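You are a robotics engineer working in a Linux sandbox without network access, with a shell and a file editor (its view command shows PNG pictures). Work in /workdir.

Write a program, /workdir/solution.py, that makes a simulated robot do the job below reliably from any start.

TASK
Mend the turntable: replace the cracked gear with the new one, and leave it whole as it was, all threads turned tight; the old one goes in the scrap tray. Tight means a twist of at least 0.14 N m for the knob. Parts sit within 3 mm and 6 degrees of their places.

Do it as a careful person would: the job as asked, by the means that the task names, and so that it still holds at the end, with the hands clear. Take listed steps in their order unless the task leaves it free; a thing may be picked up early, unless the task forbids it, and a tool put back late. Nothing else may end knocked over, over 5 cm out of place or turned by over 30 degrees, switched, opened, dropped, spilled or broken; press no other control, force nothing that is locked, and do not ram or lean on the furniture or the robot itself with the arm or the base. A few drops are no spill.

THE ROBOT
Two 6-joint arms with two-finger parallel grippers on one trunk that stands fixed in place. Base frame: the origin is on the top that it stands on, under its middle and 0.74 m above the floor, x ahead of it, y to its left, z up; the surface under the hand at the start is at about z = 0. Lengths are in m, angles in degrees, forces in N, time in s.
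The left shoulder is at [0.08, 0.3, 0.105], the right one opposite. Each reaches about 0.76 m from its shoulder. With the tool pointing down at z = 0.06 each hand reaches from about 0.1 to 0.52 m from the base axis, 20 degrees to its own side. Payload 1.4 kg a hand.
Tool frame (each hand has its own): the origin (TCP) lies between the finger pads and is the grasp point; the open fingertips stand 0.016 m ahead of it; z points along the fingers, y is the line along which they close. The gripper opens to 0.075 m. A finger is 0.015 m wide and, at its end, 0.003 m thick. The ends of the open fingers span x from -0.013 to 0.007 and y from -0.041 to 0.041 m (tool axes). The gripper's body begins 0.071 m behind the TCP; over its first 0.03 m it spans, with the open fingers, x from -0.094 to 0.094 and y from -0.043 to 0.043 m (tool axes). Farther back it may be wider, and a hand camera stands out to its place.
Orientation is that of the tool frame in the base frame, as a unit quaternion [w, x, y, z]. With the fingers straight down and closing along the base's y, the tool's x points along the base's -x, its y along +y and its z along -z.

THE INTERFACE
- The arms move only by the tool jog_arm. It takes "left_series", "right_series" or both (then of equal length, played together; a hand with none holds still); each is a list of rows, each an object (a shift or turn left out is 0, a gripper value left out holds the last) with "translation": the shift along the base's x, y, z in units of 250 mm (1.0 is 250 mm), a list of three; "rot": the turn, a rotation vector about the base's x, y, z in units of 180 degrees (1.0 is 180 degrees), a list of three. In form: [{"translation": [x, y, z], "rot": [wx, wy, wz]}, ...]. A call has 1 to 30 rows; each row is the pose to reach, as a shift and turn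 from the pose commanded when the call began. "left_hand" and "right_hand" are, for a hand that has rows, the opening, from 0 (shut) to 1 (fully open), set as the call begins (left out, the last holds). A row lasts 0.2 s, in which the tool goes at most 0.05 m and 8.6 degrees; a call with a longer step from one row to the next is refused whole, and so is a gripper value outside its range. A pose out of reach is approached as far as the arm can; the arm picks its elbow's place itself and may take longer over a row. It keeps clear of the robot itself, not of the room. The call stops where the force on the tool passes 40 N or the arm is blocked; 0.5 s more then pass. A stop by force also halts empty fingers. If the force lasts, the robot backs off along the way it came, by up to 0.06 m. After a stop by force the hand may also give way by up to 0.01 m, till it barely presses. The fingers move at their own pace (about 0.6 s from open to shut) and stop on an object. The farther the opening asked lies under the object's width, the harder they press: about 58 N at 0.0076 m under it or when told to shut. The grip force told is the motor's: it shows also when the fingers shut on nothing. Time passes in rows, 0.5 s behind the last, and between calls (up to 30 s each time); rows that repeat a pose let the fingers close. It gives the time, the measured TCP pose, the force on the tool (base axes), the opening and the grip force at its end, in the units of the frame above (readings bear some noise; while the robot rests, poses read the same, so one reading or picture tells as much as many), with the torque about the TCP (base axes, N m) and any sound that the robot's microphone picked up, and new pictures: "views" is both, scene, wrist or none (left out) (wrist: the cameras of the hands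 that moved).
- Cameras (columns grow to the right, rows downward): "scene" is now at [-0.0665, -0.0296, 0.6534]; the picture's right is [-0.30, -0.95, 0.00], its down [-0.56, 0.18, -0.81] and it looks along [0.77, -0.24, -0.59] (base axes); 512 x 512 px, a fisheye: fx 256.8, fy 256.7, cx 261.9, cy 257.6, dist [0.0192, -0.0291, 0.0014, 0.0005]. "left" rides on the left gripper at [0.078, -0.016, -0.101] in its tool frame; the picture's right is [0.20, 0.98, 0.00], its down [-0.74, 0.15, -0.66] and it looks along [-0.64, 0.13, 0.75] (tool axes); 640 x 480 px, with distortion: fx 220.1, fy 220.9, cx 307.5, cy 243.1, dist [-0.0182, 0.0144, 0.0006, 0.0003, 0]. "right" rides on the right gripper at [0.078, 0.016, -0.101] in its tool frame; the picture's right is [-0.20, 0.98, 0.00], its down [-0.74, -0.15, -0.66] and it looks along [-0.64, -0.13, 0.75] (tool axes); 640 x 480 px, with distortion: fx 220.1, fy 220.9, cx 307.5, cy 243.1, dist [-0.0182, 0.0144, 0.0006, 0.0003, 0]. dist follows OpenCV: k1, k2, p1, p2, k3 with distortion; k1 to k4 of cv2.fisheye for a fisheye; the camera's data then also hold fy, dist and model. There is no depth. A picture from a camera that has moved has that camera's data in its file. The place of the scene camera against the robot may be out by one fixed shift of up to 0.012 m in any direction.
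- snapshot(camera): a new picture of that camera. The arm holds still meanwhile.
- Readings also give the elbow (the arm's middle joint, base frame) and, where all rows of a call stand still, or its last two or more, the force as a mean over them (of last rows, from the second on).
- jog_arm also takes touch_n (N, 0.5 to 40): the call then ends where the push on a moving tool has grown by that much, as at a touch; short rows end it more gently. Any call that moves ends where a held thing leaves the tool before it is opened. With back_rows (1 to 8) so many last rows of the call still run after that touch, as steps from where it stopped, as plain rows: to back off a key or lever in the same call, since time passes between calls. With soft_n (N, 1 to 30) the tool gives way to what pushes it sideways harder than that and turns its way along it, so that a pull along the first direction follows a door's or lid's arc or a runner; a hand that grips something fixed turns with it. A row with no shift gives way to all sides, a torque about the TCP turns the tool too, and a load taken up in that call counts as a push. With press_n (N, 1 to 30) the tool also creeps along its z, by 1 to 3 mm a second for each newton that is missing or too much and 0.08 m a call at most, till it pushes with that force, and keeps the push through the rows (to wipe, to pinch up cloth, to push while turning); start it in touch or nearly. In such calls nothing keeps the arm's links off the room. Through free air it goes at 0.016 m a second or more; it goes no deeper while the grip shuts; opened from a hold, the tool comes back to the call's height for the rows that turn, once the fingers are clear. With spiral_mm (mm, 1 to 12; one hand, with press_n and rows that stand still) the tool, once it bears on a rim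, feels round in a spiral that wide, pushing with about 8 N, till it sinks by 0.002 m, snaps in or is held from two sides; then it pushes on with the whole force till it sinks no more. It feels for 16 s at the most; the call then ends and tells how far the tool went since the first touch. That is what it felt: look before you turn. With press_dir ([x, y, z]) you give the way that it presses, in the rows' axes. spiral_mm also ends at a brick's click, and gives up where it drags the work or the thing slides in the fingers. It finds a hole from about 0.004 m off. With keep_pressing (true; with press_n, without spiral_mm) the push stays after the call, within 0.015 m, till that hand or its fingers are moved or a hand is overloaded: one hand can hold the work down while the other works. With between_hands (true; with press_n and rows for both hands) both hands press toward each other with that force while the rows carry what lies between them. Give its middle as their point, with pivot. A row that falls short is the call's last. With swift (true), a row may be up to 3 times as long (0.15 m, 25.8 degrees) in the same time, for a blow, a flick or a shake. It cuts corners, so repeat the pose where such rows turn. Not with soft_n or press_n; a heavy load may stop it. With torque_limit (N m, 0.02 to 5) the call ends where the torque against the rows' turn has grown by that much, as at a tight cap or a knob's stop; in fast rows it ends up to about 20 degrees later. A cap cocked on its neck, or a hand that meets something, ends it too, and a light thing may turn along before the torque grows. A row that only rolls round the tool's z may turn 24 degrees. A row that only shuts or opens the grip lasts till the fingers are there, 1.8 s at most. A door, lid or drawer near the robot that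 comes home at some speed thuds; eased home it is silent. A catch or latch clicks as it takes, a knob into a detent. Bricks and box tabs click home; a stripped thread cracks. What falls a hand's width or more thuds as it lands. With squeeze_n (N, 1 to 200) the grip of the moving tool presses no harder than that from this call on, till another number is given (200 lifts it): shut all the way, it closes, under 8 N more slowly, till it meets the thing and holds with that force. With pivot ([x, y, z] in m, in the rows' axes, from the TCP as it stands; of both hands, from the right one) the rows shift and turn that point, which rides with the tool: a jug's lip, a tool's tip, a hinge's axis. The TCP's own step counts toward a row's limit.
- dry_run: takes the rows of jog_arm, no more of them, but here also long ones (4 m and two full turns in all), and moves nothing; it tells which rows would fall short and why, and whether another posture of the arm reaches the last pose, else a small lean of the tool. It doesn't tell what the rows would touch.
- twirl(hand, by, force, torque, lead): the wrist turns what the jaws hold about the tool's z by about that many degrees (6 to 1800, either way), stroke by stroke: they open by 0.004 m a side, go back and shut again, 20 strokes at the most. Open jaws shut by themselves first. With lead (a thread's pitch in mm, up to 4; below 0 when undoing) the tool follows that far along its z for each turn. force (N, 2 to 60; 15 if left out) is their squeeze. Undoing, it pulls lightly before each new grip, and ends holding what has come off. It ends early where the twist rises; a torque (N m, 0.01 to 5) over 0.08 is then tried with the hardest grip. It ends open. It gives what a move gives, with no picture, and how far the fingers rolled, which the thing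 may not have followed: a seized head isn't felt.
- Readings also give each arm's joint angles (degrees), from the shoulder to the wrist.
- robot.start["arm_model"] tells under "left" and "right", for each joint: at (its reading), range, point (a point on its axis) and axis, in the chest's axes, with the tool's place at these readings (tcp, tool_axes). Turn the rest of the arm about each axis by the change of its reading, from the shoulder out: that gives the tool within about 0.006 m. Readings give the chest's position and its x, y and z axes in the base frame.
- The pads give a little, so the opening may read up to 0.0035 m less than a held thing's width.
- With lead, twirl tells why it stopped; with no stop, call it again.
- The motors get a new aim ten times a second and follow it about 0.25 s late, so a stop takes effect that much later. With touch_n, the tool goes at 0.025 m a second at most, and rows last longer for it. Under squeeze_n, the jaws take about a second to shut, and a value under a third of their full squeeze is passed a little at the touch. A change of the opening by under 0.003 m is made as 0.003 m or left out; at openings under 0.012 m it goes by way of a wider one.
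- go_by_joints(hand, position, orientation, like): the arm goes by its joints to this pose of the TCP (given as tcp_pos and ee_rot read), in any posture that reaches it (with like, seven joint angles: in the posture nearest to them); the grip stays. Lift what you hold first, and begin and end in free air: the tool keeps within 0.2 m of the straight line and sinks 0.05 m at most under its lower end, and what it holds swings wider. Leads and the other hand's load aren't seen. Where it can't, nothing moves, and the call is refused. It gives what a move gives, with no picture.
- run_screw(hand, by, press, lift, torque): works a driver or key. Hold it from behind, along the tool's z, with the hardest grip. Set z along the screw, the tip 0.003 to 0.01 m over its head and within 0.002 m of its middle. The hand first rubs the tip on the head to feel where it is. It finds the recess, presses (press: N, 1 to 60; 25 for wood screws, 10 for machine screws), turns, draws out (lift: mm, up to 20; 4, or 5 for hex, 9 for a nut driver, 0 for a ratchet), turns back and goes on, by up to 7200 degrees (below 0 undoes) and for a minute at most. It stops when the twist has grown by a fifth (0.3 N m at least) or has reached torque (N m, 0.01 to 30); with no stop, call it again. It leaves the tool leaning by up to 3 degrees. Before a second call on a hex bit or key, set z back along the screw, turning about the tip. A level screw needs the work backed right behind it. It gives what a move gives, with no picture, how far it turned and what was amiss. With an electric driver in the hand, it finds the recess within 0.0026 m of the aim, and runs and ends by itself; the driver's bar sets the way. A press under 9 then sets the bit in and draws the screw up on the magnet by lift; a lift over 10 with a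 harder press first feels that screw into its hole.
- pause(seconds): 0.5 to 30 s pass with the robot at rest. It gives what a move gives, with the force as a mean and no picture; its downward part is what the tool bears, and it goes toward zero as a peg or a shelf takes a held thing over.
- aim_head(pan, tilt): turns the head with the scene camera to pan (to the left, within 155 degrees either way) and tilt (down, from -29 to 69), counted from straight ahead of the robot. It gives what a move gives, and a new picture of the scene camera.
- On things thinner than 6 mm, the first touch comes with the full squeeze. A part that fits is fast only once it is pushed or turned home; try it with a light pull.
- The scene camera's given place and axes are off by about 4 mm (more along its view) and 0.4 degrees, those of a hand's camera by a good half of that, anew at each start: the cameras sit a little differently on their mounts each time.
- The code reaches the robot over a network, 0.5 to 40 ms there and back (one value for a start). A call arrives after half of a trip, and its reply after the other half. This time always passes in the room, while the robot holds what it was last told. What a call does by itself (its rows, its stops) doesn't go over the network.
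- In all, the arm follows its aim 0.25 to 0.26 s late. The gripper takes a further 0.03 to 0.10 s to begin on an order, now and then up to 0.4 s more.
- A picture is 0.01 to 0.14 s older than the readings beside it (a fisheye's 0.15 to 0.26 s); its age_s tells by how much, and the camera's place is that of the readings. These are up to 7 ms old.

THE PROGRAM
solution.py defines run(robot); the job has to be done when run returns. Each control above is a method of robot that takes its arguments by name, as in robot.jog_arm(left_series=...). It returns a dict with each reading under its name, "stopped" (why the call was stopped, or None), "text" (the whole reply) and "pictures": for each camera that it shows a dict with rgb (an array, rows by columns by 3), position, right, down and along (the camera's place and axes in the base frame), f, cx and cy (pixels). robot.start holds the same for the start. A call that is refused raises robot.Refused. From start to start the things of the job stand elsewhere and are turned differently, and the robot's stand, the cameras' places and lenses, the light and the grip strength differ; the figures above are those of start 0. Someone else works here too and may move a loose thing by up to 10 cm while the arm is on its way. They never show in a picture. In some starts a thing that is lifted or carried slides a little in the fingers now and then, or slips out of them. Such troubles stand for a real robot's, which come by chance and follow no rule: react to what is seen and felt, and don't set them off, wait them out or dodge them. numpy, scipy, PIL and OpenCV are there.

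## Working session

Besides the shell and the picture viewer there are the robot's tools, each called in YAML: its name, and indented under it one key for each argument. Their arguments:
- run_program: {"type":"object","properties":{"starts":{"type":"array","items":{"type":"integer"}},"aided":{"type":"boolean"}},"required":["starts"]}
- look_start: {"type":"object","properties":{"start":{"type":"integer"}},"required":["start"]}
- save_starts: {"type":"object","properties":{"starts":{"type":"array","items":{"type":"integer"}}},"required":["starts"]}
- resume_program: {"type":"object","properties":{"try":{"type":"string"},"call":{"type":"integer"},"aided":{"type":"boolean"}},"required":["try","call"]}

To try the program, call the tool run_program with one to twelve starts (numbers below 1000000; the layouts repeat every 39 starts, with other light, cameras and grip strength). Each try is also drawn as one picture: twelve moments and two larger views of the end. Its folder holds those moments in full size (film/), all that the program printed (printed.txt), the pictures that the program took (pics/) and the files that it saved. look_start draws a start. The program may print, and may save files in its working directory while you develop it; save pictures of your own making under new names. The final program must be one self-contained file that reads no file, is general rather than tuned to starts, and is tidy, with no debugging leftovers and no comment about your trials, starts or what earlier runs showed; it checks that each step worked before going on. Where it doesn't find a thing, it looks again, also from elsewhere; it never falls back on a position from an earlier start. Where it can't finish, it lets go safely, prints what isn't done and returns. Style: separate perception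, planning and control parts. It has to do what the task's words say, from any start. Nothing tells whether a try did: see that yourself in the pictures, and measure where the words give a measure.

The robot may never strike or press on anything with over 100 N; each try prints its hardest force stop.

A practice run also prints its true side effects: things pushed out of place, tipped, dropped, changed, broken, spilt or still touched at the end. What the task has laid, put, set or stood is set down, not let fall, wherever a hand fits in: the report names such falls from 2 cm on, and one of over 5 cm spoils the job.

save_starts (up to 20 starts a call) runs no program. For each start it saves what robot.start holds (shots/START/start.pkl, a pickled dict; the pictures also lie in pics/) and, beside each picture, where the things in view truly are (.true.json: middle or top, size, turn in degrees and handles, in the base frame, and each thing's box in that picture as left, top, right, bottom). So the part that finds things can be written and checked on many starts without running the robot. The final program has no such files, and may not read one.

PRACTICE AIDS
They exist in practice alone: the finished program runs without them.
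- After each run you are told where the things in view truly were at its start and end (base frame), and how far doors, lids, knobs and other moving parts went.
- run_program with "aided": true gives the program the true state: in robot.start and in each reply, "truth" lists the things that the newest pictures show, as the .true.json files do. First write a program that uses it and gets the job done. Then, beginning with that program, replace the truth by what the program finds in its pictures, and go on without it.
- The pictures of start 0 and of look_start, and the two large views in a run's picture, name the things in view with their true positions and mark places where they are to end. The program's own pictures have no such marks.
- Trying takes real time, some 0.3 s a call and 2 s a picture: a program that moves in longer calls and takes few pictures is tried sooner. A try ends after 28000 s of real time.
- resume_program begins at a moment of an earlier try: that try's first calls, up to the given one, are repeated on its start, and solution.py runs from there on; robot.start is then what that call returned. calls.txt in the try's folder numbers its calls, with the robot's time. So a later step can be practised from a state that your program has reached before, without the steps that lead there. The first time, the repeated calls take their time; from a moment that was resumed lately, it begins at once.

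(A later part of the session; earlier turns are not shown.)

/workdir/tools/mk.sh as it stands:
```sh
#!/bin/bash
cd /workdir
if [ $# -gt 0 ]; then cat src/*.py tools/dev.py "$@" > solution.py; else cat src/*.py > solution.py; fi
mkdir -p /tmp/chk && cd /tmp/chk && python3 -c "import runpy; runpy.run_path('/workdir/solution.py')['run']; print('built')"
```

```bash
cd /workdir && cat src/40_work.py src/50_arm.py src/55_plan.py src/60_control.py
```

```text
class Workplace:
    """What is known of the bench within one arm's reach: where it is bare, and what stands on it."""
    STEP, HALF = 0.004, 0.68

    def __init__(self, foot):
        self.foot = foot
        self.cells = plane_grid(Pose(foot), self.HALF, self.STEP)
        self.explained = np.zeros(self.cells.shape[:2], bool)
        self.robot_parts = [Solid(Pose(), (0.065,), 0.08), Solid(Pose(), (0.03,), 0.6),
                            Solid(Pose(foot), (0.04, 0.1), 0.012), Solid(Pose(foot), (0.04,), 0.06)]
        self.housing = self.tray = None
        self.knob, self.platter = Part("knob", KNOB, "red"), Part("platter", PLATTER, "white")
        self.old_gear, self.new_gear = Part("cracked gear", GEAR, "tan"), Part("new gear", GEAR, "white")

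    def learn(self, view):
        bare = (view.sample(view.colours["bench"] * view.shown, self.cells) > 0.7).astype(np.uint8)
        _, patches, sizes, _ = cv2.connectedComponentsWithStats(cv2.morphologyEx(bare, cv2.MORPH_OPEN, np.ones((3, 3))))
        self.explained |= (patches > 0) & (sizes[patches, cv2.CC_STAT_AREA] > 150)

    def solids(self, without=None):
        """The known things, apart from one part."""
        found = list(self.robot_parts)
        if self.housing:
            found += [Solid(self.housing, FLANGES[:2], FLANGES[2]), Solid(self.housing, HOUSING[:2], HOUSING[2]),
                      Solid(self.housing, (0.07,), GEAR_TRAIN_TOP), Solid(self.housing, (0.005,), SPINDLE_TOP)]
        if self.tray:
            found += [Solid(self.tray, TRAY[:2], TRAY_FLOOR), Solid(self.tray, TRAY[:2], TRAY[2], wall=0.006)]
        for part in (self.knob, self.platter, self.old_gear, self.new_gear):
            if part.pose and part is not without:
                found += part.solids()
        return found

    def heights(self, without=None, reserved=()):
        """A height for each cell. What was never seen bare and is no known thing is taken to rise steeply."""
        for solid in self.solids():
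            self.explained |= solid.outside(self.cells) < 0.01
        depth = ndimage.distance_transform_edt(ndimage.binary_opening(~self.explained)) * self.STEP
        heights = np.where(depth > 0, np.minimum(0.02 + 3 * depth, 0.3), 0)
        for solid in self.solids(without) + list(reserved):
            heights = np.maximum(heights, solid.heights(self.cells))
        return heights

    def lookup(self, grid, points):
        index = np.round((points[:, :2] - self.foot[:2] + self.HALF) / self.STEP).astype(int)
        return grid[tuple(np.clip(index, 0, len(grid) - 1).T)]

    def spots(self, part, view):
        """Rough poses at which a wide view may show a part on the bench."""
        centre, search = (self.foot, 0.55) if view.fisheye else (at_height(view.pose.p, 0), 0.3)
        return [spot for spot in part.spot(view, centre, search)
                if view.shows(spot.p) and all(solid.outside(spot.p) > 0 for solid in self.robot_parts)]

    def locate(self, part, view, search):
        """A part's pose in a close view, near its last one or on any surface that it may have fallen on; or None."""
        levels = [0.0]
        if gap(part.pose.p, self.housing.p) < 0.2:
            levels = [KNOB.seat + 0.004, PLATTER.seat + PLATTER.face, GEAR.seat + 0.006, HOUSING[2], 0.0]
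        frames = [part.pose] + [level(at_height(part.pose.p, z), part.pose.yaw) for z in levels
                                if abs(z - part.pose.p[2]) > 0.006 or part.pose.tilt > 3]
        if part.kind is not KNOB:
            return part.find(view, frames, search)
        for pose in filter(None, (part.find(view, [frame], search) for frame in frames)):
            if abs(max(solid.heights(pose.p) for solid in self.solids(part)) - pose.p[2]) < 0.011:
                return pose
        return None

    def forget(self, point, radius):
        self.explained &= Solid(Pose(point), (radius,), 0).outside(self.cells) > 0


# ---------------------------------------------------------------- planning

JOINTS = [0, 1, 3, 4, 5, 6]


class ArmModel:
    """Kinematics of one arm, with the errors of its joint readings and of its camera mount."""

    def __init__(self, start, side):
        model = start["arm_model"][side]
        chest = Pose(start["chest position"], np.array(start["chest axes"]).T)
        self.home = np.array(model["at"])[JOINTS]
        self.limits = np.array(model["range"])[JOINTS]
        self.points = chest.apply(np.array(model["point"])[JOINTS])
        axes = np.array(model["axis"])[JOINTS] @ chest.R.T
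        self.axes = axes / np.linalg.norm(axes, axis=1, keepdims=True)
        self.home_tool = chest @ Pose(model["tcp"], Rotation.from_matrix(np.array(model["tool_axes"]).T).as_matrix())
        self.foot = at_height(self.points[0], 0)
        self.offsets = np.zeros(6)
        self.mount_error = Pose()

    def links(self, joints):
        frames = [Pose()]
        for point, axis, angle in zip(self.points, self.axes, joints - self.home):
            R = turn(axis * angle)
            frames.append(frames[-1] @ Pose(point - R @ point, R))
        return frames

    def limbs(self, joints):
        """Points round each of the arm's straight parts."""
        spine = [self.foot] + [frame.apply(point) for frame, point in zip(self.links(joints), self.points)]
        box = 0.03 * np.mgrid[-1:2:2, -1:2:2, -1:2:2].reshape(3, -1).T
        return [np.r_[a + box, b + box] for a, b in zip(spine, spine[1:])]

    def forward(self, joints):
        return self.links(joints)[-1] @ self.home_tool

    def error(self, joints):
        """The motion that takes a pose of the hand as it is read to where it truly is."""
        return self.links(joints + self.offsets)[-1] @ self.links(joints)[-1].inverse()

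    def camera(self, joints, told):
        """Where the hand's camera truly is."""
        return self.error(joints) @ told @ self.mount_error

    def solve(self, tool):
        """Joint readings that truly bring the tool to a pose, and how far they stay inside their ranges."""
        azimuth = heading(tool.p - self.foot)
        joints = self.home.copy()
        joints[0] += (azimuth - heading(self.home_tool.p - self.foot)) * self.axes[0, 2]
        joints[1:4] = 10, 105, 65
        joints[5] += wrap(tool_yaw(tool) - azimuth) * self.axes[5, 2]
        for _ in range(25):
            frames = self.links(joints + self.offsets)
            now = frames[-1] @ self.home_tool
            miss = np.r_[tool.p - now.p, np.radians(turn_vector(tool.R @ now.R.T))]
            if np.abs(miss).max() < 1e-5:
                return joints, np.minimum(joints - self.limits[:, 0], self.limits[:, 1] - joints).min()
            axes = np.array([frame.R @ axis for frame, axis in zip(frames, self.axes)])
            arms = now.p - np.array([frame.apply(point) for frame, point in zip(frames, self.points)])
            step = np.degrees(np.linalg.lstsq(np.c_[np.cross(axes, arms), axes].T, miss, rcond=1e-4)[0])
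            joints += step * min(1.0, 25 / np.abs(step).max())
        return joints, -90.0

    def as_read(self, tool):
        """The pose that is read when the tool truly stands at this one."""
        joints, slack = self.solve(tool)
        return self.forward(joints) if slack > -90 else tool

    def calibrate(self, sightings, platter):
        """Fit the errors, and the place of the level platter, to its poses as the camera saw them."""
        def apply(x):
            self.offsets = x[:6]
            self.mount_error = Pose(x[6:9] * 1e-3, turn(x[9:12]))
            return level(platter.p + np.r_[x[12:14], 0] * 1e-3, platter.yaw + x[14])

        def misfit(x):
            frame = apply(x)
            rows = [x[:12] / [0.7, 1, 1, 1.5, 3, 3, 3, 3, 3, 0.25, 0.25, 0.25]]
            for joints, told, seen in sightings:
                modelled, measured = self.camera(joints, told), frame @ seen.inverse()
                rows += [(modelled.p - measured.p) / 0.0004, turn_vector(modelled.R @ measured.R.T) / 0.12]
            return np.concatenate(rows)

        return apply(least_squares(misfit, np.zeros(15), loss="soft_l1", f_scale=2.5).x)


def finger_outline(opening):
    """Points on the edges of the fingers, in the tool's frame."""
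    rise = np.arange(0, 0.085, 0.006)
    return np.concatenate([np.c_[x, side * (opening / 2 + outer * (0.003 + 0.2 * rise)), FINGERTIP - rise]
                           for x in (np.maximum(-0.013 - 1.2 * rise, -0.094), 0.007 + 0.28 * rise)
                           for side in (-1, 1) for outer in (0, 1)])


def hand_outline(opening):
    """Points on the underside of the fingers, the gripper's body and its camera."""
    body = np.mgrid[-0.094:0.03:7j, -0.06:0.06:7j, -0.065:-0.065:1j].reshape(3, -1).T
    camera = np.mgrid[0.03:0.11:5j, -0.05:0.05:5j, -0.08:-0.08:1j].reshape(3, -1).T
    return np.r_[finger_outline(opening), body, camera]


def part_outline(kind):
    return np.concatenate([cylinder(radius, 0) for radius in np.arange(kind.radius, 0, -0.012)])


def grip_pose(kind, lean=0.0):
    """The tool's pose in the frame of a part that it grips, leaning about the fingertips."""
    tips = kind.held - FINGERTIP + 0.01 * abs(np.sin(np.radians(lean)))
    return fingers_down(UP * tips, 0, lean) @ Pose(-UP * FINGERTIP)


def least_roll(yaw, roll):
    """The usual cost of a grasp with this heading, which rolls the hand so far from its middle."""
    return abs(roll) / 45


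class Planner:
    """Chooses postures, routes and parking places that keep the hand and its load clear."""
    CRUISE, CEILING, MARGIN = 0.045, 0.16, 0.012
    POSTURES = [(roll, 0) for roll in range(-105, 106, 15)] + [(0, -15), (0, 15), (0, 30)]

    def __init__(self, model, work):
        self.model, self.work = model, work

    def azimuth(self, point):
        return heading(point - self.model.foot)

    def chart(self, without, spread):
        return ndimage.maximum_filter(self.work.heights(without), 2 * int(round(spread / self.work.STEP)) + 1)

    def depths(self, chart, tool, outline):
        """How deep each point of an outline lies in what the chart shows."""
        points = tool.apply(outline)
        return self.work.lookup(chart, points) - points[:, 2]

    def floor(self, load):
        """The chart for travel: everything with a margin, and over any loose thing that may have been moved."""
        return np.maximum(self.chart(load, 0.008) + self.MARGIN, self.CRUISE)

    def rank(self, stances, outline, part):
        """The stances (cost, tool pose) that the arm can reach from above, the one with most room first."""
        near, wide = self.chart(part, 0.004), self.chart(part, 0.02)
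        ranked = []
        for cost, tool in stances:
            if min(self.model.solve(tool.shifted(UP * rise))[1] for rise in (0, self.CRUISE)) > 2:
                cost += np.clip(self.depths(near, tool, outline), 0, None).sum() / 0.003
                cost += np.clip(self.depths(wide, tool, outline), 0, None).sum() / 0.1
                ranked.append((cost, tool))
        return [tool for _, tool in sorted(ranked, key=lambda entry: entry[0])]

    def grasps(self, part, outline, roll_cost):
        stances = []
        for roll, lean in self.POSTURES:
            yaw = self.azimuth(part.pose.p) + roll
            frame = part.pose @ level((0, 0, 0), yaw - part.pose.yaw)
            if part.pose.tilt < 3:
                frame = level(part.pose.p, yaw)
            stances.append((roll_cost(yaw, roll) + abs(lean) / 5, frame @ grip_pose(part.kind, lean)))
        return self.rank(stances, outline, part)

    def set_downs(self, part, grip, outline, point, may_lean):
        """Tool poses that stand a held part on a point; where it may lean, on the edge of its underside."""
        rest = grip.inverse()
        rest = level((0, 0, 0), -tool_yaw(rest)) @ rest
        stances = []
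        for roll, lean in self.POSTURES:
            if may_lean or not lean:
                edge = part.kind.radius * abs(np.sin(np.radians(lean)))
                frame = level(point + UP * edge, self.azimuth(point) + roll) @ Pose(R=turn([0, -lean, 0]))
                stances.append((abs(roll) / 45 + abs(lean) / 5, frame @ rest))
        return self.rank(stances, outline, part)

    def parking(self, part, reserved=()):
        """Bare places for a part at an easy reach, the roomiest and nearest to the turntable first."""
        cells, heights = self.work.cells, self.work.heights(part, reserved)
        room, headroom = (ndimage.distance_transform_edt(heights <= top) * self.work.STEP for top in (0, SPINDLE_TOP))
        room -= part.kind.radius
        reach, way = (np.hypot(*(cells - point).T[:2]).T for point in (self.model.foot, self.work.housing.p))
        merit = 4 * np.minimum(room, 0.025) + np.minimum(room, 0.05) + 2 * np.minimum(headroom, 0.14) - 0.6 * way
        merit -= 3 * np.maximum(np.abs(reach - 0.28) - 0.09, 0)
        usable = (room > 0.008) & (reach > 0.13) & (reach < 0.45) & (cells[..., 0] > self.model.foot[0])
        places = []
        for point in cells[usable][np.argsort(-merit[usable])]:
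            if all(gap(point, other) > 0.06 for other in places):
                places.append(point)
            if len(places) == 8:
                break
        return places

    def over(self, tool, outline, load, least):
        """The pose straight above this one from which the hand can travel."""
        return tool.shifted(UP * max(least, self.depths(self.floor(load), tool, outline).max()))

    def sweep(self, start, goal, inner):
        """Poses at height zero that swing round the arm's foot, drawn in to the reach inner on the way."""
        ends, leans = [], []
        for pose in (start, goal):
            azimuth, yaw = self.azimuth(pose.p), tool_yaw(pose)
            ends.append(np.array([gap(pose.p, self.model.foot), azimuth, wrap(yaw - azimuth)]))
            leans.append(Pose(R=turn(-UP * yaw) @ pose.R))
        corners = [ends[0]] + [np.r_[min(end[0], inner), end[1:]] for end in ends] + [ends[1]]
        steps = []
        for a, b in zip(corners, corners[1:]):
            steps += list(np.linspace(a, b, int(np.abs((b - a) / [0.006, 1.2, 3]).max()) + 1, endpoint=False))
        steps.append(ends[1])
        return [level(self.model.foot + direction(azimuth) * reach, azimuth + roll) @ leans[0].towards(leans[1], share)
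                for (reach, azimuth, roll), share in zip(steps, np.linspace(0, 1, len(steps)))]

    def routes(self, start, goal, outline, load):
        """Ways to the goal within the arm's range, as low as the things on them allow; the most direct first."""
        floor, reach = self.floor(load), max(gap(pose.p, self.model.foot) for pose in (start, goal))
        for inner in [reach] + [inner for inner in (0.3, 0.25, 0.2, 0.15) if inner < reach - 0.02]:
            poses = self.sweep(start, goal, inner)
            heights = np.array([self.depths(floor, pose, outline).max() for pose in poses])
            leaving = np.array([gap(pose.p, start.p) < 0.015 and pose.angle(start) < 7 for pose in poses])
            if heights[0] > start.p[2]:
                heights[leaving] = start.p[2]
            heights = np.maximum(heights, min(start.p[2], goal.p[2]))
            heights[0], heights[-1] = start.p[2], max(heights[-1], goal.p[2])
            index = np.arange(len(poses))
            heights = (heights - 0.008 * np.abs(index - index[:, None])).max(1)
            poses = [pose.shifted(UP * z) for pose, z in zip(poses, heights)]
            poses = poses[:-1:2] + [poses[-1], goal]
            if heights.max() < 0.25 and all(self.model.solve(pose)[1] > 0 for pose in poses[:0:-1]):
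                yield poses


# ----------------------------------------------------------------- control

class Setback(Exception):
    """A step went wrong and is worth another try."""


class Hand:
    """Moves one hand by true poses and takes its pictures."""
    FULL_OPENING = 0.075

    def __init__(self, robot, side):
        self.robot, self.side = robot, side
        self.model = ArmModel(robot.start, side)
        self.reply = robot.start
        self.aim = self.read
        self.opening = self.width

    @property
    def joints(self):
        return np.array(self.reply[self.side + "_joint angles"])[JOINTS]

    @property
    def read(self):
        w, x, y, z = self.reply[self.side + "_ee_rot"]
        return Pose(self.reply[self.side + "_tcp_pos"], Rotation.from_quat([x, y, z, w]).as_matrix())

    @property
    def tool(self):
        return self.model.error(self.joints) @ self.read

    @property
    def width(self):
        return self.reply[self.side + "_width"]

    @property
    def lift(self):
        """The upward force on the tool."""
        return self.reply[self.side + "_contact_force"][2]

    @property
    def twist(self):
        """The torque on the tool about the vertical."""
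        return self.reply[self.side + "_moment"][2]

    def look(self):
        view = View(self.robot.snapshot(camera=self.side)["pictures"][self.side])
        view.pose = self.model.camera(self.joints, view.told)
        view.hide(self.tool.apply(finger_outline(self.width + 0.012)))
        return view

    def series(self, poses):
        return {self.side + "_series": [{"translation": ((pose.p - self.aim.p) / 0.25).tolist(),
                                         "rot": (turn_vector(pose.R @ self.aim.R.T) / 180).tolist()} for pose in poses]}

    def jog(self, poses, opening=None, **options):
        """Play rows through these poses, given as the arm reads them. Tells whether they ran to their end."""
        if opening is not None:
            self.opening = opening
            options[self.side + "_hand"] = opening / self.FULL_OPENING
        self.reply = self.robot.jog_arm(**self.series(poses), **options)
        done = not self.reply["stopped"] and not any("out of reach" in key for key in self.reply)
        self.aim = poses[-1] if done else self.read
        return done

    def can_follow(self, path):
        """Whether the arm can take these poses without meeting its limits or the robot itself."""
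        poses = [self.model.as_read(pose) for pose in path[::-(len(path) // 12 + 1)][::-1]]
        return not any("fall short" in key for key in self.robot.dry_run(**self.series(poses)))

    def follow(self, path, pace=0.025, turning=7.5, **options):
        """Go through true poses at so many metres and degrees a row, and come to rest."""
        poses = [self.aim] + [self.model.as_read(pose) for pose in path]
        rows = np.r_[0, np.cumsum([max(np.linalg.norm(b.p - a.p) / pace, a.angle(b) / turning, 1e-6)
                                   for a, b in zip(poses, poses[1:])])]
        marks = np.interp(np.linspace(0, rows[-1], int(rows[-1]) + 2)[1:], rows, np.arange(len(poses)))
        poses += poses[-1:]
        poses = [poses[int(mark)].towards(poses[int(mark) + 1], mark % 1) for mark in marks] + poses[-1:]
        return all(self.jog(poses[i:i + 30], **options) for i in range(0, len(poses), 30))

    def glide(self, path, **options):
        """Follow a path through free air, and learn by how much the arm trails its aim."""
        if not self.follow(path, **options):
            raise Setback("the arm was stopped on its way")
        self.aim = self.aim.towards(self.read, 0.3)

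    def nudge(self, shift, rotation=(0, 0, 0), pace=0.004, **options):
        """Go on from the present aim, whatever the arm trails it by."""
        goal = self.aim.shifted(shift).turned(rotation)
        count = int(max(np.linalg.norm(shift) / pace, np.linalg.norm(rotation) / 3)) + 1
        return self.jog([self.aim.towards(goal, (i + 1) / count) for i in range(count)] + [goal], **options)

    def correct(self, goal, **options):
        """Take up what the tool's reading still lacks of a true pose."""
        return self.nudge(goal.p - self.tool.p, turn_vector(goal.R @ self.tool.R.T), **options)

    def settle(self, goal, tolerance=0.001):
        """Come down on a pose till it is met, each time from above, so that the joints' friction stays on one side."""
        if self.tool.angle(goal) > 5 or gap(self.tool.p, goal.p) > 0.02:
            self.glide([goal.shifted(UP * max(self.tool.p[2] - goal.p[2], 0.009))])
        for gain in (1.0, 0.8, 0.6, 0.6):
            end = self.aim.shifted(gain * (goal.p - self.tool.p)).turned(gain * turn_vector(goal.R @ self.tool.R.T))
            if not self.jog([end.shifted(UP * rise) for rise in (0.009, 0.009, 0.006, 0.003, 0, 0)]):
                raise Setback("the hand was stopped as it came down")
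            if gap(self.tool.p, goal.p) < tolerance and abs(self.tool.p[2] - goal.p[2]) < 0.0015:
                break
        self.aim = self.read

    def lower(self, z, force=9):
        """Go straight down to a height or a touch; tells whether it was a touch."""
        return not self.nudge(UP * (z - self.tool.p[2]), touch_n=force)

    def tap(self, rest, depth, twist):
        """Lift a little above an aim at which the load just bears, then press below it, twisting to and fro."""
        pressing = [rest.shifted(-UP * depth).turned(UP * twist * sense) for sense in (0, 1, 0, -1, 0, 0)]
        self.jog([rest.shifted(UP * rise) for rise in (0.004, 0.004, 0.001, -0.002)] + pressing)

    def set_fingers(self, opening, **options):
        self.jog([self.aim], opening, **options)
```

```bash
cd /workdir && cat src/70_handler.py
```

```text
class Handler:
    """Finds, grips, carries and sets down the parts with one hand."""
    PLAY = 0.016    # how much wider than a part the fingers open

    def __init__(self, robot, side):
        self.robot = robot
        self.hand, self.idle_hand = Hand(robot, side), Hand(robot, "left" if side == "right" else "right")
        self.work = Workplace(self.hand.model.foot)
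        self.planner = Planner(self.hand.model, self.work)
        self.scene_shift = np.zeros(3)
        self.load = self.grip = None

    def look(self):
        view = self.hand.look()
        self.work.learn(view)
        return view

    def overlook(self):
        view = View(self.robot.snapshot(camera="scene")["pictures"]["scene"])
        view.pose = view.told.shifted(self.scene_shift)
        for hand in (self.hand, self.idle_hand):
            for limb in hand.model.limbs(hand.joints):
                view.hide(limb)
        self.work.learn(view)
        return view

    def outline(self):
        if self.load:
            return np.r_[hand_outline(self.hand.width), self.grip.apply(part_outline(self.load.kind))]
        return hand_outline(self.hand.opening)

    def envelope(self):
        """Points of the hand and its load that are to be kept clear in travel."""
        return np.r_[self.outline(), hand_outline(0)]

    def travel(self, goal, then=()):
        """Go to a pose by a clear way, if there is one and the arm can then take some more poses; tells whether."""
        for route in self.planner.routes(self.hand.tool, goal, self.envelope(), self.load):
            if self.hand.can_follow(route + list(then)):
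                self.hand.glide(route, pace=0.02 if self.load else 0.03)
                self.check_load()
                return True
        return False

    def go_over(self, stances, least):
        """Travel to above the first stance that the arm can take, and return that stance."""
        for stance in stances[:12]:
            above = self.planner.over(stance, self.envelope(), self.load, least)
            if self.hand.model.solve(above)[1] > 0 and self.travel(above, [stance]):
                return stance
        return None

    def rise(self, least=0.03):
        """Go straight up till hand and load are clear of everything, or as far as the arm can."""
        tool = self.hand.tool
        top = min(self.planner.over(tool, self.envelope(), self.load, least).p[2], self.planner.CEILING)
        path = [tool.shifted(UP * rise) for rise in np.arange(top - tool.p[2], 0.002, -0.005)[::-1]]
        path = [pose for pose in path if self.hand.model.solve(pose)[1] > 0.5]
        if path:
            self.hand.glide(path, **({"pace": 0.008, "touch_n": 25} if self.load else {"pace": 0.02}))
        self.check_load()

    def lookouts(self):
        """Bring the hand to one place after another, from which the cameras see different parts of the bench."""
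        for azimuth in (0, -35, 35, 70, -70):
            post = fingers_down(at_height(self.work.foot + direction(azimuth) * 0.24, 0.14), azimuth)
            if self.travel(post):
                yield

    def guesses(self, part):
        """Places where a part that isn't where it was last seen may be, one after another.

        The knob bears no pattern to tell it from other red things, so it is sought only near that place.
        """
        last, tried = part.pose.p, []
        for _ in chain([None], self.lookouts()):
            spots = self.work.spots(part, self.overlook()) + self.work.spots(part, self.look())
            for spot in sorted(spots, key=lambda spot: gap(spot.p, last) > 0.15):
                if all(gap(spot.p, p) > 0.02 for p in tried) and (part.kind is not KNOB or gap(spot.p, last) < 0.25):
                    tried.append(spot.p)
                    yield spot

    def measure(self, part, search):
        pose = self.work.locate(part, self.look(), search)
        part.pose = pose or part.pose
        return pose is not None

    def reach_for(self, part, roll_cost=least_roll):
        """Bring the open fingers round a part, following it if it has been moved."""
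        self.hand.set_fingers(part.kind.width + self.PLAY)
        guesses = self.guesses(part)
        for _ in range(14):
            expected = part.pose
            stance = self.go_over(self.planner.grasps(part, self.outline(), roll_cost), 0.04)
            if not (stance and self.measure(part, 0.12)):
                part.pose = next(guesses, None) or expected
                if part.pose is expected:
                    break
                continue
            if np.linalg.norm(part.pose.p - expected.p) > 0.01 or abs(part.pose.tilt - expected.tilt) > 3:
                continue
            stance, expected = stance.shifted(part.pose.p - expected.p), part.pose
            self.hand.glide([stance.shifted(UP * 0.015)], pace=0.015)
            if self.measure(part, 0.015) and np.linalg.norm(part.pose.p - expected.p) < 0.004:
                return self.hand.settle(stance.shifted(part.pose.p - expected.p), 0.0013)
            self.rise()
        raise Setback(f"the {part.name} was not found at rest within reach")

    def holds(self, part):
        return -0.005 < self.hand.width - part.kind.width < 0.003

    def close_on(self, part):
        self.hand.set_fingers(0)
        if not self.holds(part):
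            raise Setback(f"the fingers missed the {part.name}")

    def pick(self, part, roll_cost=least_roll):
        """Have a part in the hand, clear of everything."""
        if not self.load:
            self.reach_for(part, roll_cost)
            self.close_on(part)
            self.take(part)
        self.rise()

    def take(self, part):
        """Count a part that the fingers have shut on as the load; they have drawn it into their middle."""
        self.load, self.grip = part, self.hand.tool.inverse() @ part.pose
        self.grip.p[1] = 0

    def check_hold(self, part):
        if not self.holds(part):
            self.load = None
            raise Setback(f"the {part.name} slipped out of the fingers")

    def check_load(self):
        if self.load:
            self.load.pose = self.hand.tool @ self.grip
            self.check_hold(self.load)

    def measure_grip(self):
        """See how the load sits in the fingers; returns the view, or None if the load can't be made out."""
        view, tool = self.look(), self.hand.tool
        pivot = tool @ Pose(UP * 0.01)
        frames = [pivot @ Pose(R=turn([0, pitch, 0])) @ pivot.inverse() @ tool @ self.grip for pitch in (0, -9, 9)]
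        pose = self.load.find(view, frames[:1] if self.load.kind is KNOB else frames, 0.015)
        if pose:
            self.load.pose, self.grip = pose, tool.inverse() @ pose
        return view if pose else None

    def release(self):
        part = self.load
        part.pose, self.load = self.hand.tool @ self.grip, None
        self.hand.set_fingers(part.kind.width + self.PLAY)
        self.rise(0.04)

    def set_down(self, stance):
        """Lower the load till it is felt to stand, and let it go."""
        self.hand.glide([stance.shifted(UP * 0.022)], pace=0.012)
        self.check_load()
        self.hand.correct(stance.shifted(UP * 0.018))
        touched = any(self.hand.lower(stance.p[2] - 0.016) and self.hand.tool.p[2] < stance.p[2] + 0.008
                      for _ in range(2))
        self.check_load()
        if not touched:
            self.work.forget(self.load.pose.p, self.load.kind.radius)
            raise Setback(f"the {self.load.name} didn't come to stand where it should")
        self.release()

    def park(self, reserved=()):
        """Set the load down on a bare part of the bench."""
        part = self.load
        self.measure_grip()
        self.overlook()
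        for point in self.planner.parking(part, reserved):
            stance = self.go_over(self.planner.set_downs(part, self.grip, self.outline(), point, False), 0.03)
            if stance:
                before = self.grip
                self.measure_grip()
                self.set_down(stance @ before @ self.grip.inverse() if self.grip.angle(before) > 7 else stance)
                self.measure(part, 0.03)
                return
        raise Setback(f"there is no room to set the {part.name} down")

    def recover(self):
        """After a setback, open fingers that hold nothing and get clear."""
        with suppress(Setback):
            self.check_load()
        if not self.load:
            self.hand.set_fingers(min(max(self.hand.width + self.PLAY, 0.045), Hand.FULL_OPENING))
        self.rise(0.01)
```

```bash
cd /workdir && cat src/80_task.py
```

```text
# -------------------------------------------------------------------- task

def find_turntable(robot):
    """Rough pose of the platter on the turntable, looking round for it if need be."""
    for pan in (None, 0, -45, 45, -90, 90):
        reply = robot.start if pan is None else robot.aim_head(pan=pan, tilt=55)
        view = View(reply["pictures"]["scene"])
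        score, platter = spot_platter(view, Pose([0.3, 0, PLATTER.seat]), 0.6)
        if score > 0.45 and spot_discs(view, Pose(at_height(platter.p, KNOB.seat)), 0.02, KNOB, "red", 0.4):
            return platter
    return None


class Repair(Handler):
    """The steps of the job. Each can be begun again from whatever state a setback has left."""
    STROKE = 90    # the hand rolls this far to either side as it works the knob
    TIGHT = 0.4    # N m: the 0.14 that is asked, the friction in the reading and a margin

    def __init__(self, robot, platter):
        super().__init__(robot, "left" if platter.p[1] > 0 else "right")
        self.work.platter.pose = platter
        self.seats = {}
        self.strokes = self.thread = 0    # the strokes from the knob to its seat, and those of the whole thread

    @property
    def spindle(self):
        return self.work.housing.p

    @property
    def facing(self):
        return self.planner.azimuth(self.work.platter.pose.p if self.work.housing is None else self.spindle)

    def seated(self, part):
        seat = self.seats[part.kind].p
        return gap(part.pose.p, seat) < 0.005 and abs(part.pose.p[2] - seat[2]) < 0.005 and part.pose.tilt < 4

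    def calibrate(self):
        """Learn the errors of the arm's readings from views of the platter's markers; returns all the views taken."""
        hand, platter, facing = self.hand, self.work.platter, self.facing
        reach = min(0.28, gap(platter.pose.p, self.work.foot))
        azimuth = self.planner.azimuth(hand.tool.p)
        sightings, views = [], [(hand.joints, hand.look())]
        hand.glide([fingers_down(at_height(self.work.foot + direction(azimuth) * reach, 0.155), azimuth)])
        views.append((hand.joints, hand.look()))
        for out, z, roll, lean in ((0, 0.15, 0, 0), (0, 0.15, 70, 0), (0.02, 0.2, 0, 15), (0, 0.15, -70, 0),
                                   (0, 0.138, 0, 0)):
            point = at_height(platter.pose.p + direction(facing) * out, z)
            hand.follow([fingers_down(point, facing + roll, lean)])
            hand.nudge(np.zeros(3))
            view = hand.look()
            views.append((hand.joints, view))
            seen = platter.find(view, [platter.pose], 0.06)
            if seen:
                sightings.append((hand.joints, view.told, view.pose.inverse() @ seen))
                platter.pose = hand.model.calibrate(sightings, level(at_height(seen.p, PLATTER.seat), seen.yaw))
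        if len(sightings) < 4:
            raise Setback("the platter's markers could not be made out")
        for joints, view in views:
            view.pose = hand.model.camera(joints, view.told)
            self.work.learn(view)
        return [view for _, view in views]

    def spot_new_gear(self, views):
        """Its pose by its teeth where a hand's view shows them, or else by its size and colour."""
        gear = self.work.new_gear
        poses = (spot if view.fisheye else gear.find(view, [spot], 0.02)
                 for view in views for spot in self.work.spots(gear, view))
        return next(filter(None, poses), None)

    def survey(self):
        work = self.work
        aim = (work.platter.pose.p + work.foot + [0.2, 0, 0]) / 2
        self.robot.aim_head(pan=heading(aim), tilt=60)
        first = self.overlook()
        score, rough = spot_platter(first, work.platter.pose, 0.04)
        views = self.calibrate()
        platter = work.platter.pose
        if score > 0.4:
            first.pose = first.pose.shifted(platter.p - rough.p)
            self.scene_shift = first.pose.p - first.told.p
        work.housing = level(at_height(platter.p, 0), housing_yaw(views, platter.p))
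        work.knob.pose = level(at_height(platter.p, KNOB.seat))
        self.seats = {PLATTER: platter, KNOB: work.knob.pose}
        for views in chain([views], ([self.look()] for _ in self.lookouts())):
            scene = self.overlook()
            work.tray = work.tray or find_tray(scene, work.foot, 0.55) or find_tray(first, work.foot, 0.55)
            work.new_gear.pose = work.new_gear.pose or self.spot_new_gear(views + [scene, first])
            if work.tray and work.new_gear.pose:
                return
        raise Setback("the scrap tray or the new gear is nowhere to be seen")

    def roll_to(self, roll, knob, rest=grip_pose(KNOB), turning=20, **options):
        """Roll the hand about the knob, whose underside is to be at this point; rest is the tool's pose on it."""
        start = wrap(tool_yaw(self.hand.tool) - self.facing)
        path = [level(knob, self.facing + angle - tool_yaw(rest)) @ rest
                for angle in np.linspace(start, roll, int(abs(roll - start) / 15) + 2)[1:]]
        return self.hand.follow(path, turning=turning, swift=turning > 8, **options)

    def swing_back(self, roll):
        """Let go of the knob, roll back and grip it anew."""
        knob = self.work.knob
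        self.hand.set_fingers(KNOB.width + self.PLAY)
        if not self.roll_to(roll, knob.pose.p):
            raise Setback("the hand was stopped as it swung back")
        self.hand.aim = self.hand.aim.towards(self.hand.read, 0.3)
        self.close_on(knob)

    def on_thread(self, strokes):
        """Note that the knob lies so many strokes from its seat; returns where its underside then is."""
        self.strokes = strokes
        self.work.knob.pose = self.seats[KNOB].shifted(UP * max(strokes, 0) * THREAD_PITCH / 2)
        return self.work.knob.pose.p

    def comes_up(self):
        """Pull lightly on what the fingers hold till it rises or pulls back; if it is fast, go back down."""
        hand = self.hand
        rest, z = hand.aim, hand.tool.p[2]
        for pull in (0.005, 0.003, 0.003, 0.003):
            hand.nudge(UP * pull, pace=0.006)
            if hand.tool.p[2] - z > 0.0035:
                return True
            if hand.lift < -8 and hand.tool.p[2] - z < 0.3 * (hand.aim.p - rest.p)[2]:
                break
        hand.jog([rest, rest])
        return False

    def knob_is_fast(self):
        """Feel whether the knob in the fingers is on its thread; if it isn't, it becomes the load."""
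        knob = self.work.knob
        if gap(knob.pose.p, self.spindle) < 0.008:
            free = self.comes_up()
            self.check_hold(knob)
            if not free:
                return True
            knob.pose = self.hand.tool @ grip_pose(KNOB).inverse()
        self.take(knob)
        return False

    def grip_knob(self, start):
        """Grip the knob wherever it is, on the spindle at the start of a stroke; tells whether it is fast."""
        knob = self.work.knob
        if self.load:
            return False
        on_spindle = gap(knob.pose.p, self.spindle) < 0.008
        self.reach_for(knob, (lambda yaw, roll: abs(roll - start) / 5) if on_spindle else least_roll)
        self.close_on(knob)
        return self.knob_is_fast()

    def unscrew(self):
        fast = self.grip_knob(-self.STROKE)
        while fast:
            if self.strokes > 40:
                raise Setback("the knob doesn't come off")
            self.roll_to(self.STROKE, self.on_thread(self.strokes + 1))
            self.thread = self.strokes
            self.check_hold(self.work.knob)
            fast = self.knob_is_fast()
            if fast:
                self.swing_back(-self.STROKE)

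    def park_knob(self):
        self.pick(self.work.knob)
        self.park([Solid(Pose(point), (PLATTER.radius,), PLATTER.height)
                   for point in self.planner.parking(self.work.platter)[:1]])

    def park_platter(self):
        self.pick(self.work.platter)
        self.park()

    def grip_old_gear(self):
        """Grip the cracked gear, noting how its teeth lie for the new one to mesh as they do."""
        gear = self.work.old_gear
        gear.pose = level(at_height(self.spindle, GEAR.seat))
        self.reach_for(gear)
        self.seats[GEAR] = level(at_height(self.spindle, GEAR.seat), gear.pose.yaw)
        self.close_on(gear)
        self.take(gear)

    def scrap_gear(self):
        work, gear = self.work, self.work.old_gear
        self.pick(gear)
        self.measure_grip()
        work.tray = find_tray(self.overlook(), work.tray.p, 0.15) or work.tray
        for _ in range(6):
            floor = work.tray.p + UP * TRAY_FLOOR
            stance = self.go_over(self.planner.set_downs(gear, self.grip, self.outline(), floor, True), 0.03)
            hidden = gear.pose.apply(cylinder(GEAR.radius + 0.002, 0, GEAR.height))
            tray = find_tray(self.look(), floor, 0.12, hidden) or find_tray(self.overlook(), work.foot, 0.55)
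            work.tray = tray or work.tray
            if stance and tray and gap(tray.p, floor) < 0.008:
                break
        else:
            raise Setback("the scrap tray was not found at rest within reach")
        self.set_down(stance)
        self.measure(gear, 0.03)
        if Solid(work.tray, TRAY[:2], 0).outside(gear.pose.p) > -0.015 or gear.pose.p[2] > TRAY[2] / 2:
            raise Setback("the cracked gear doesn't lie in the tray")

    def seat_roll(self, part, yaw):
        """The hand's roll at the spindle for a part that it grips with this heading in the part's frame."""
        if part.kind is KNOB:
            return self.STROKE
        return wrap(self.seats[part.kind].yaw + yaw - self.facing, TOOTH_PITCH if part.kind is GEAR else 360)

    def seat_stance(self, part):
        """The tool's pose that has the load on its seat, level and turned as it is to be."""
        rest = self.grip.inverse()
        yaw = tool_yaw(rest)
        return level(self.seats[part.kind].p, self.facing + self.seat_roll(part, yaw) - yaw) @ rest

    def hover(self, part):
        """Bring a part over the spindle; returns the tool's pose on the seat. An awkward grip is changed first."""
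        def roll_cost(yaw, roll):
            return abs(self.seat_roll(part, yaw - part.pose.yaw) / 30 if part.kind is PLATTER else roll / 45)

        for _ in range(2):
            self.pick(part, roll_cost)
            stance = self.seat_stance(part)
            above = stance.shifted(UP * (SPINDLE_TOP + 0.018 - self.seats[part.kind].p[2]))
            upright = Pose(R=stance.R @ FINGERS_DOWN).tilt < 10
            if upright and self.travel(above, [stance]):
                self.measure_grip()
                return self.seat_stance(part)
            self.park()
        raise Setback(f"there is no way to bring the {part.name} to the spindle")

    def ring(self, radius, count):
        return list(direction(self.facing + np.arange(count) * 360 / count) * radius)

    def tries(self, part, stance):
        """Hold the load just over the stud, and then at places ever farther round it."""
        above = stance.shifted(UP * (SPINDLE_TOP + 0.003 - self.seats[part.kind].p[2]))
        for offset in self.ring(0, 2) + self.ring(0.002, 5) + self.ring(0.004, 9):
            self.hand.settle(above.shifted(offset), 0.0008)
            self.check_load()
            yield offset

    def coax(self):
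        """Work the load past an edge that it has caught on."""
        hand = self.hand
        rest, z = hand.aim, hand.tool.p[2]
        for offset in self.ring(0, 1) + self.ring(0.002, 3) + self.ring(0.003, 4):
            hand.tap(rest.shifted(offset), 0.006, TOOTH_PITCH / 2)
            self.check_load()
            if hand.tool.p[2] < z - 0.003:
                break
        hand.nudge(hand.read.p - hand.aim.p)

    def fit(self, part):
        """Slide a part down the spindle to its seat."""
        hand, stance = self.hand, self.hover(part)
        on_stud = stance.p[2] + SPINDLE_TOP - self.seats[part.kind].p[2] - 0.004
        home = stance.p[2] + 0.006
        for _ in self.tries(part, stance):
            hand.lower(stance.p[2] - 0.005, 12)
            if hand.tool.p[2] < on_stud:
                break
        for _ in range(3):
            self.check_load()
            if home < hand.tool.p[2] < on_stud:
                self.coax()
                hand.lower(stance.p[2] - 0.005, 14)
        if hand.tool.p[2] > home:
            raise Setback(f"the {part.name} didn't go down the spindle")
        self.release()
        if not (self.measure(part, 0.01) and self.seated(part)):
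            raise Setback(f"the {part.name} doesn't sit in its place")

    def start_thread(self):
        """Give the knob a first stroke on the stud, and let it go only once it is felt to be fast."""
        hand, knob = self.hand, self.work.knob
        stance = self.hover(knob)
        for offset in self.tries(knob, stance):
            hand.lower(stance.p[2], 8)
            touch = at_height(self.spindle + offset, (hand.tool @ self.grip).p[2])
            self.roll_to(-self.STROKE, touch - UP * 0.0015, self.grip.inverse())
            self.check_load()
            free = self.comes_up()
            self.check_load()
            if not free:
                self.load = None
                self.on_thread(self.thread - 1)
                return
            hand.nudge(UP * 0.004)
            self.roll_to(self.STROKE, touch + UP * 0.01, self.grip.inverse())
        raise Setback("the knob doesn't take its thread")

    def twist_home(self):
        """Turn on by small steps; tells whether the twist rose to that of a tight knob."""
        for _ in range(10):
            self.hand.nudge(np.zeros(3), -UP * 2)
            if self.hand.twist > self.TIGHT:
                return True
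        return False

    def screw_on(self):
        knob = self.work.knob
        if not self.grip_knob(self.STROKE):
            self.start_thread()
        for _ in range(self.thread + 8):
            self.swing_back(self.STROKE)
            near = self.strokes <= 4
            stopped = not self.roll_to(-self.STROKE, self.on_thread(self.strokes - 1), turning=8 if near else 20,
                                       torque_limit=0.2 if near else 0.3)
            self.check_hold(knob)
            if stopped and self.twist_home():
                self.on_thread(0)
                self.hand.set_fingers(KNOB.width + self.PLAY)
                return self.rise(0.04)
        raise Setback("the knob doesn't get tight")

    def check(self):
        """See that the platter is in its place and the knob right down on it."""
        work, view = self.work, self.look()
        platter = work.platter.find(view, [self.seats[PLATTER]], 0.01)
        if platter is None:
            raise Setback("the platter's markers could not be made out")
        work.platter.pose, seat = platter, level(platter.p + UP * (KNOB.seat - PLATTER.seat))
        knob = work.knob.find(view, [seat], 0.01)
        if not (self.seated(work.platter) and knob and gap(knob.p, seat.p) < 0.0025):
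            raise Setback("the platter or the knob doesn't sit in its place")

    def steps(self):
        return [("survey the bench", self.survey),
                ("unscrew the knob", self.unscrew),
                ("put the knob aside", self.park_knob),
                ("put the platter aside", self.park_platter),
                ("grip the cracked gear", self.grip_old_gear),
                ("put the cracked gear in the scrap tray", self.scrap_gear),
                ("fit the new gear", lambda: self.fit(self.work.new_gear)),
                ("fit the platter", lambda: self.fit(self.work.platter)),
                ("screw the knob on tight", self.screw_on),
                ("check the turntable", self.check)]

    def attempt(self, name, step):
        """Try a step several times; tells whether it came off."""
        for _ in range(6):
            try:
                step()
                return True
            except (Setback, self.robot.Refused) as setback:
                print(f"Trouble at '{name}': {setback}.")
            with suppress(Setback, self.robot.Refused):
                self.recover()
        return False

    def withdraw(self):
        """Put down whatever is still held, and take the hand away from the work."""
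        if self.load:
            self.attempt("put down what is held", lambda: self.load and self.park())
        with suppress(Setback, self.robot.Refused):
            self.rise()
            next(self.lookouts(), None)


def run(robot):
    platter = find_turntable(robot)
    if platter is None:
        print("Nothing is done: the turntable is nowhere to be seen.")
        return
    repair = Repair(robot, platter)
    steps = repair.steps()
    while steps and repair.attempt(*steps[0]):
        del steps[0]
    repair.withdraw()
    print("Not done: " + ", ".join(name for name, _ in steps) + "." if steps else "The turntable is mended.")
```

```bash
cd /workdir && cat tools/dev.py tools/x6.py | head -120 && tools/mk.sh tools/x6.py
```

```text
# ======================= development harness
import pickle as _pickle, time as _time
np.set_printoptions(precision=4,suppress=True,linewidth=200)
_LOG=[]; _F=open('dev.txt','w')
def say(*a):
    print(*a,file=_F,flush=True)
def fmt(T): return '[%.1f %.1f %.1f | %.1f %.1f %.1f]'%(*(T.p*1e3),*Rotation.from_matrix(T.R@(FINGERS_DOWN if T.R[2,2]<0 else np.eye(3))).as_euler('ZYX',degrees=True))
_BORING=('time','left_','right_','chest','head pan','left joints allow','right joints allow')
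class Tap:
    def __init__(s,robot):
        s._r=robot; s.start=robot.start; s.Refused=robot.Refused; s.n=0; s.side='right'
        s.resumed=None
        if robot.start.get('time',1)>0:
            t,n=open('/workdir/resume.txt').read().split(); s.resumed=(t,int(n)); s.n=int(n)
        _LOG.append(('start',{},s.start)); s.truth=s.start.get('truth')
    def __getattr__(s,name):
        f=getattr(s._r,name)
        def g(**kw):
            r=f(**kw)
            s.n+=1; _LOG.append((name,kw,r)); s.truth=r.get('truth',s.truth)
            for sd in('left','right'):
                if sd+'_series' in kw or kw.get('hand')==sd: s.side=sd
            sd=s.side
            if sd+'_tcp_pos' in r:
                w,x,y,z=r[sd+'_ee_rot']
                extra=[l.replace('the force on the tool changed by as much as was asked','TOUCH').replace("the commanded pose now lies on the row's line, as far along as the tool got",'aim on line').replace(' (%s hand)'%sd,'') for l in r['text'].split('\n') if not l.startswith(_BORING) and not l.startswith('truth')]
                say('  #%d %s%.1fs'%(s.n,'' if name=='jog_arm' else name+' ',r['time']),' '.join('%s=%s'%(k.replace(sd+'_',''),len(v) if 'series' in k else (round(v,3) if isinstance(v,float) else v)) for k,v in kw.items()),fmt(Pose(r[sd+'_tcp_pos'],Rotation.from_quat([x,y,z,w]).as_matrix())),'F',r[sd+'_contact_force'],'Mz',r[sd+'_moment'][2],'w %.1f'%(r[sd+'_width']*1e3),r[sd+'_gripper_force'],*extra)
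            elif name!='snapshot': say('  #%d %s'%(s.n,name),r['text'][:300])
            return r
        return g
    def thing(s,name):
        for t in s.truth or []:
            if t['name']==name and 'centre' in t: return t
def _save():
    _pickle.dump(_LOG,open('log.pkl','wb'))
_NAMED={'KNOB':KNOB,'PLATTER':PLATTER,'GEAR':GEAR}
def checkpoint(job,robot,index):
    class P(_pickle.Pickler):
        def persistent_id(s,o):
            if o is robot: return 'robot'
            if isinstance(o,type) and o.__module__==__name__ and globals().get(o.__name__) is o: return o.__name__
            for n,k in _NAMED.items():
                if o is k: return n
    with open('state_%d.pkl'%robot.n,'wb') as f: P(f).dump((job,index))
    say('>> CHECKPOINT',robot.n,index)
def restore(robot,t,n):
    class U(_pickle.Unpickler):
        def persistent_load(s,n): return robot if n=='robot' else globals()[n]
    return U(open('/workdir/runs/%s/state_%d.pkl'%(t,n),'rb')).load()
def begin(robot):
    """the job and the index of its next step, fresh or from a checkpoint"""
    if robot.resumed: return restore(robot,*robot.resumed)
    return Repair(robot,find_turntable(robot)),0
_attempt=Repair.attempt
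def _logged(self,name,step):
    robot=self.robot; w=self.work; names=[n for n,_ in self.steps()]
    def one():
        say('>> STEP',name,robot.n,'%.0fs'%self.hand.reply['time'])
        if name in names and names.index(name)>0: checkpoint(self,robot,names.index(name))
        try: step()
        except (Setback,robot.Refused) as e: say('>> SETBACK',robot.n,e); raise
    ok=_attempt(self,name,one)
    say('>',*['%s %s'%(p.name[:5],p.pose and fmt(p.pose)) for p in (w.knob,w.platter,w.old_gear,w.new_gear)],'tray',w.tray and fmt(w.tray),'housing',w.housing and fmt(w.housing))
    return ok
Repair.attempt=_logged
_mg=Handler.measure_grip
def _mg2(self):
    r=_mg(self); t=self.robot.thing(self.load.name.replace('platter','marker platter')); say('> grip',self.load.name,r is not None,fmt(self.grip),'at',fmt(self.load.pose),t and (t['centre'],t['yaw'],t['tilt'])); return r
Handler.measure_grip=_mg2
_me=Handler.measure
def _me2(self,part,search):
    r=_me(self,part,search); t=self.robot.thing(part.name.replace('platter','marker platter')); say('> measure',part.name,r,fmt(part.pose),t and (t['centre'],t['yaw'],t['tilt'])); return r
Handler.measure=_me2
_run=run
def run(robot):
    robot=Tap(robot)
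    try:
        if not robot.resumed: return _run(robot)
        job,first=restore(robot,*robot.resumed); steps=job.steps()[first:]
        while steps and job.attempt(*steps[0]): del steps[0]
        job.withdraw(); print('left',[n for n,_ in steps])
    finally: _save()
built
```

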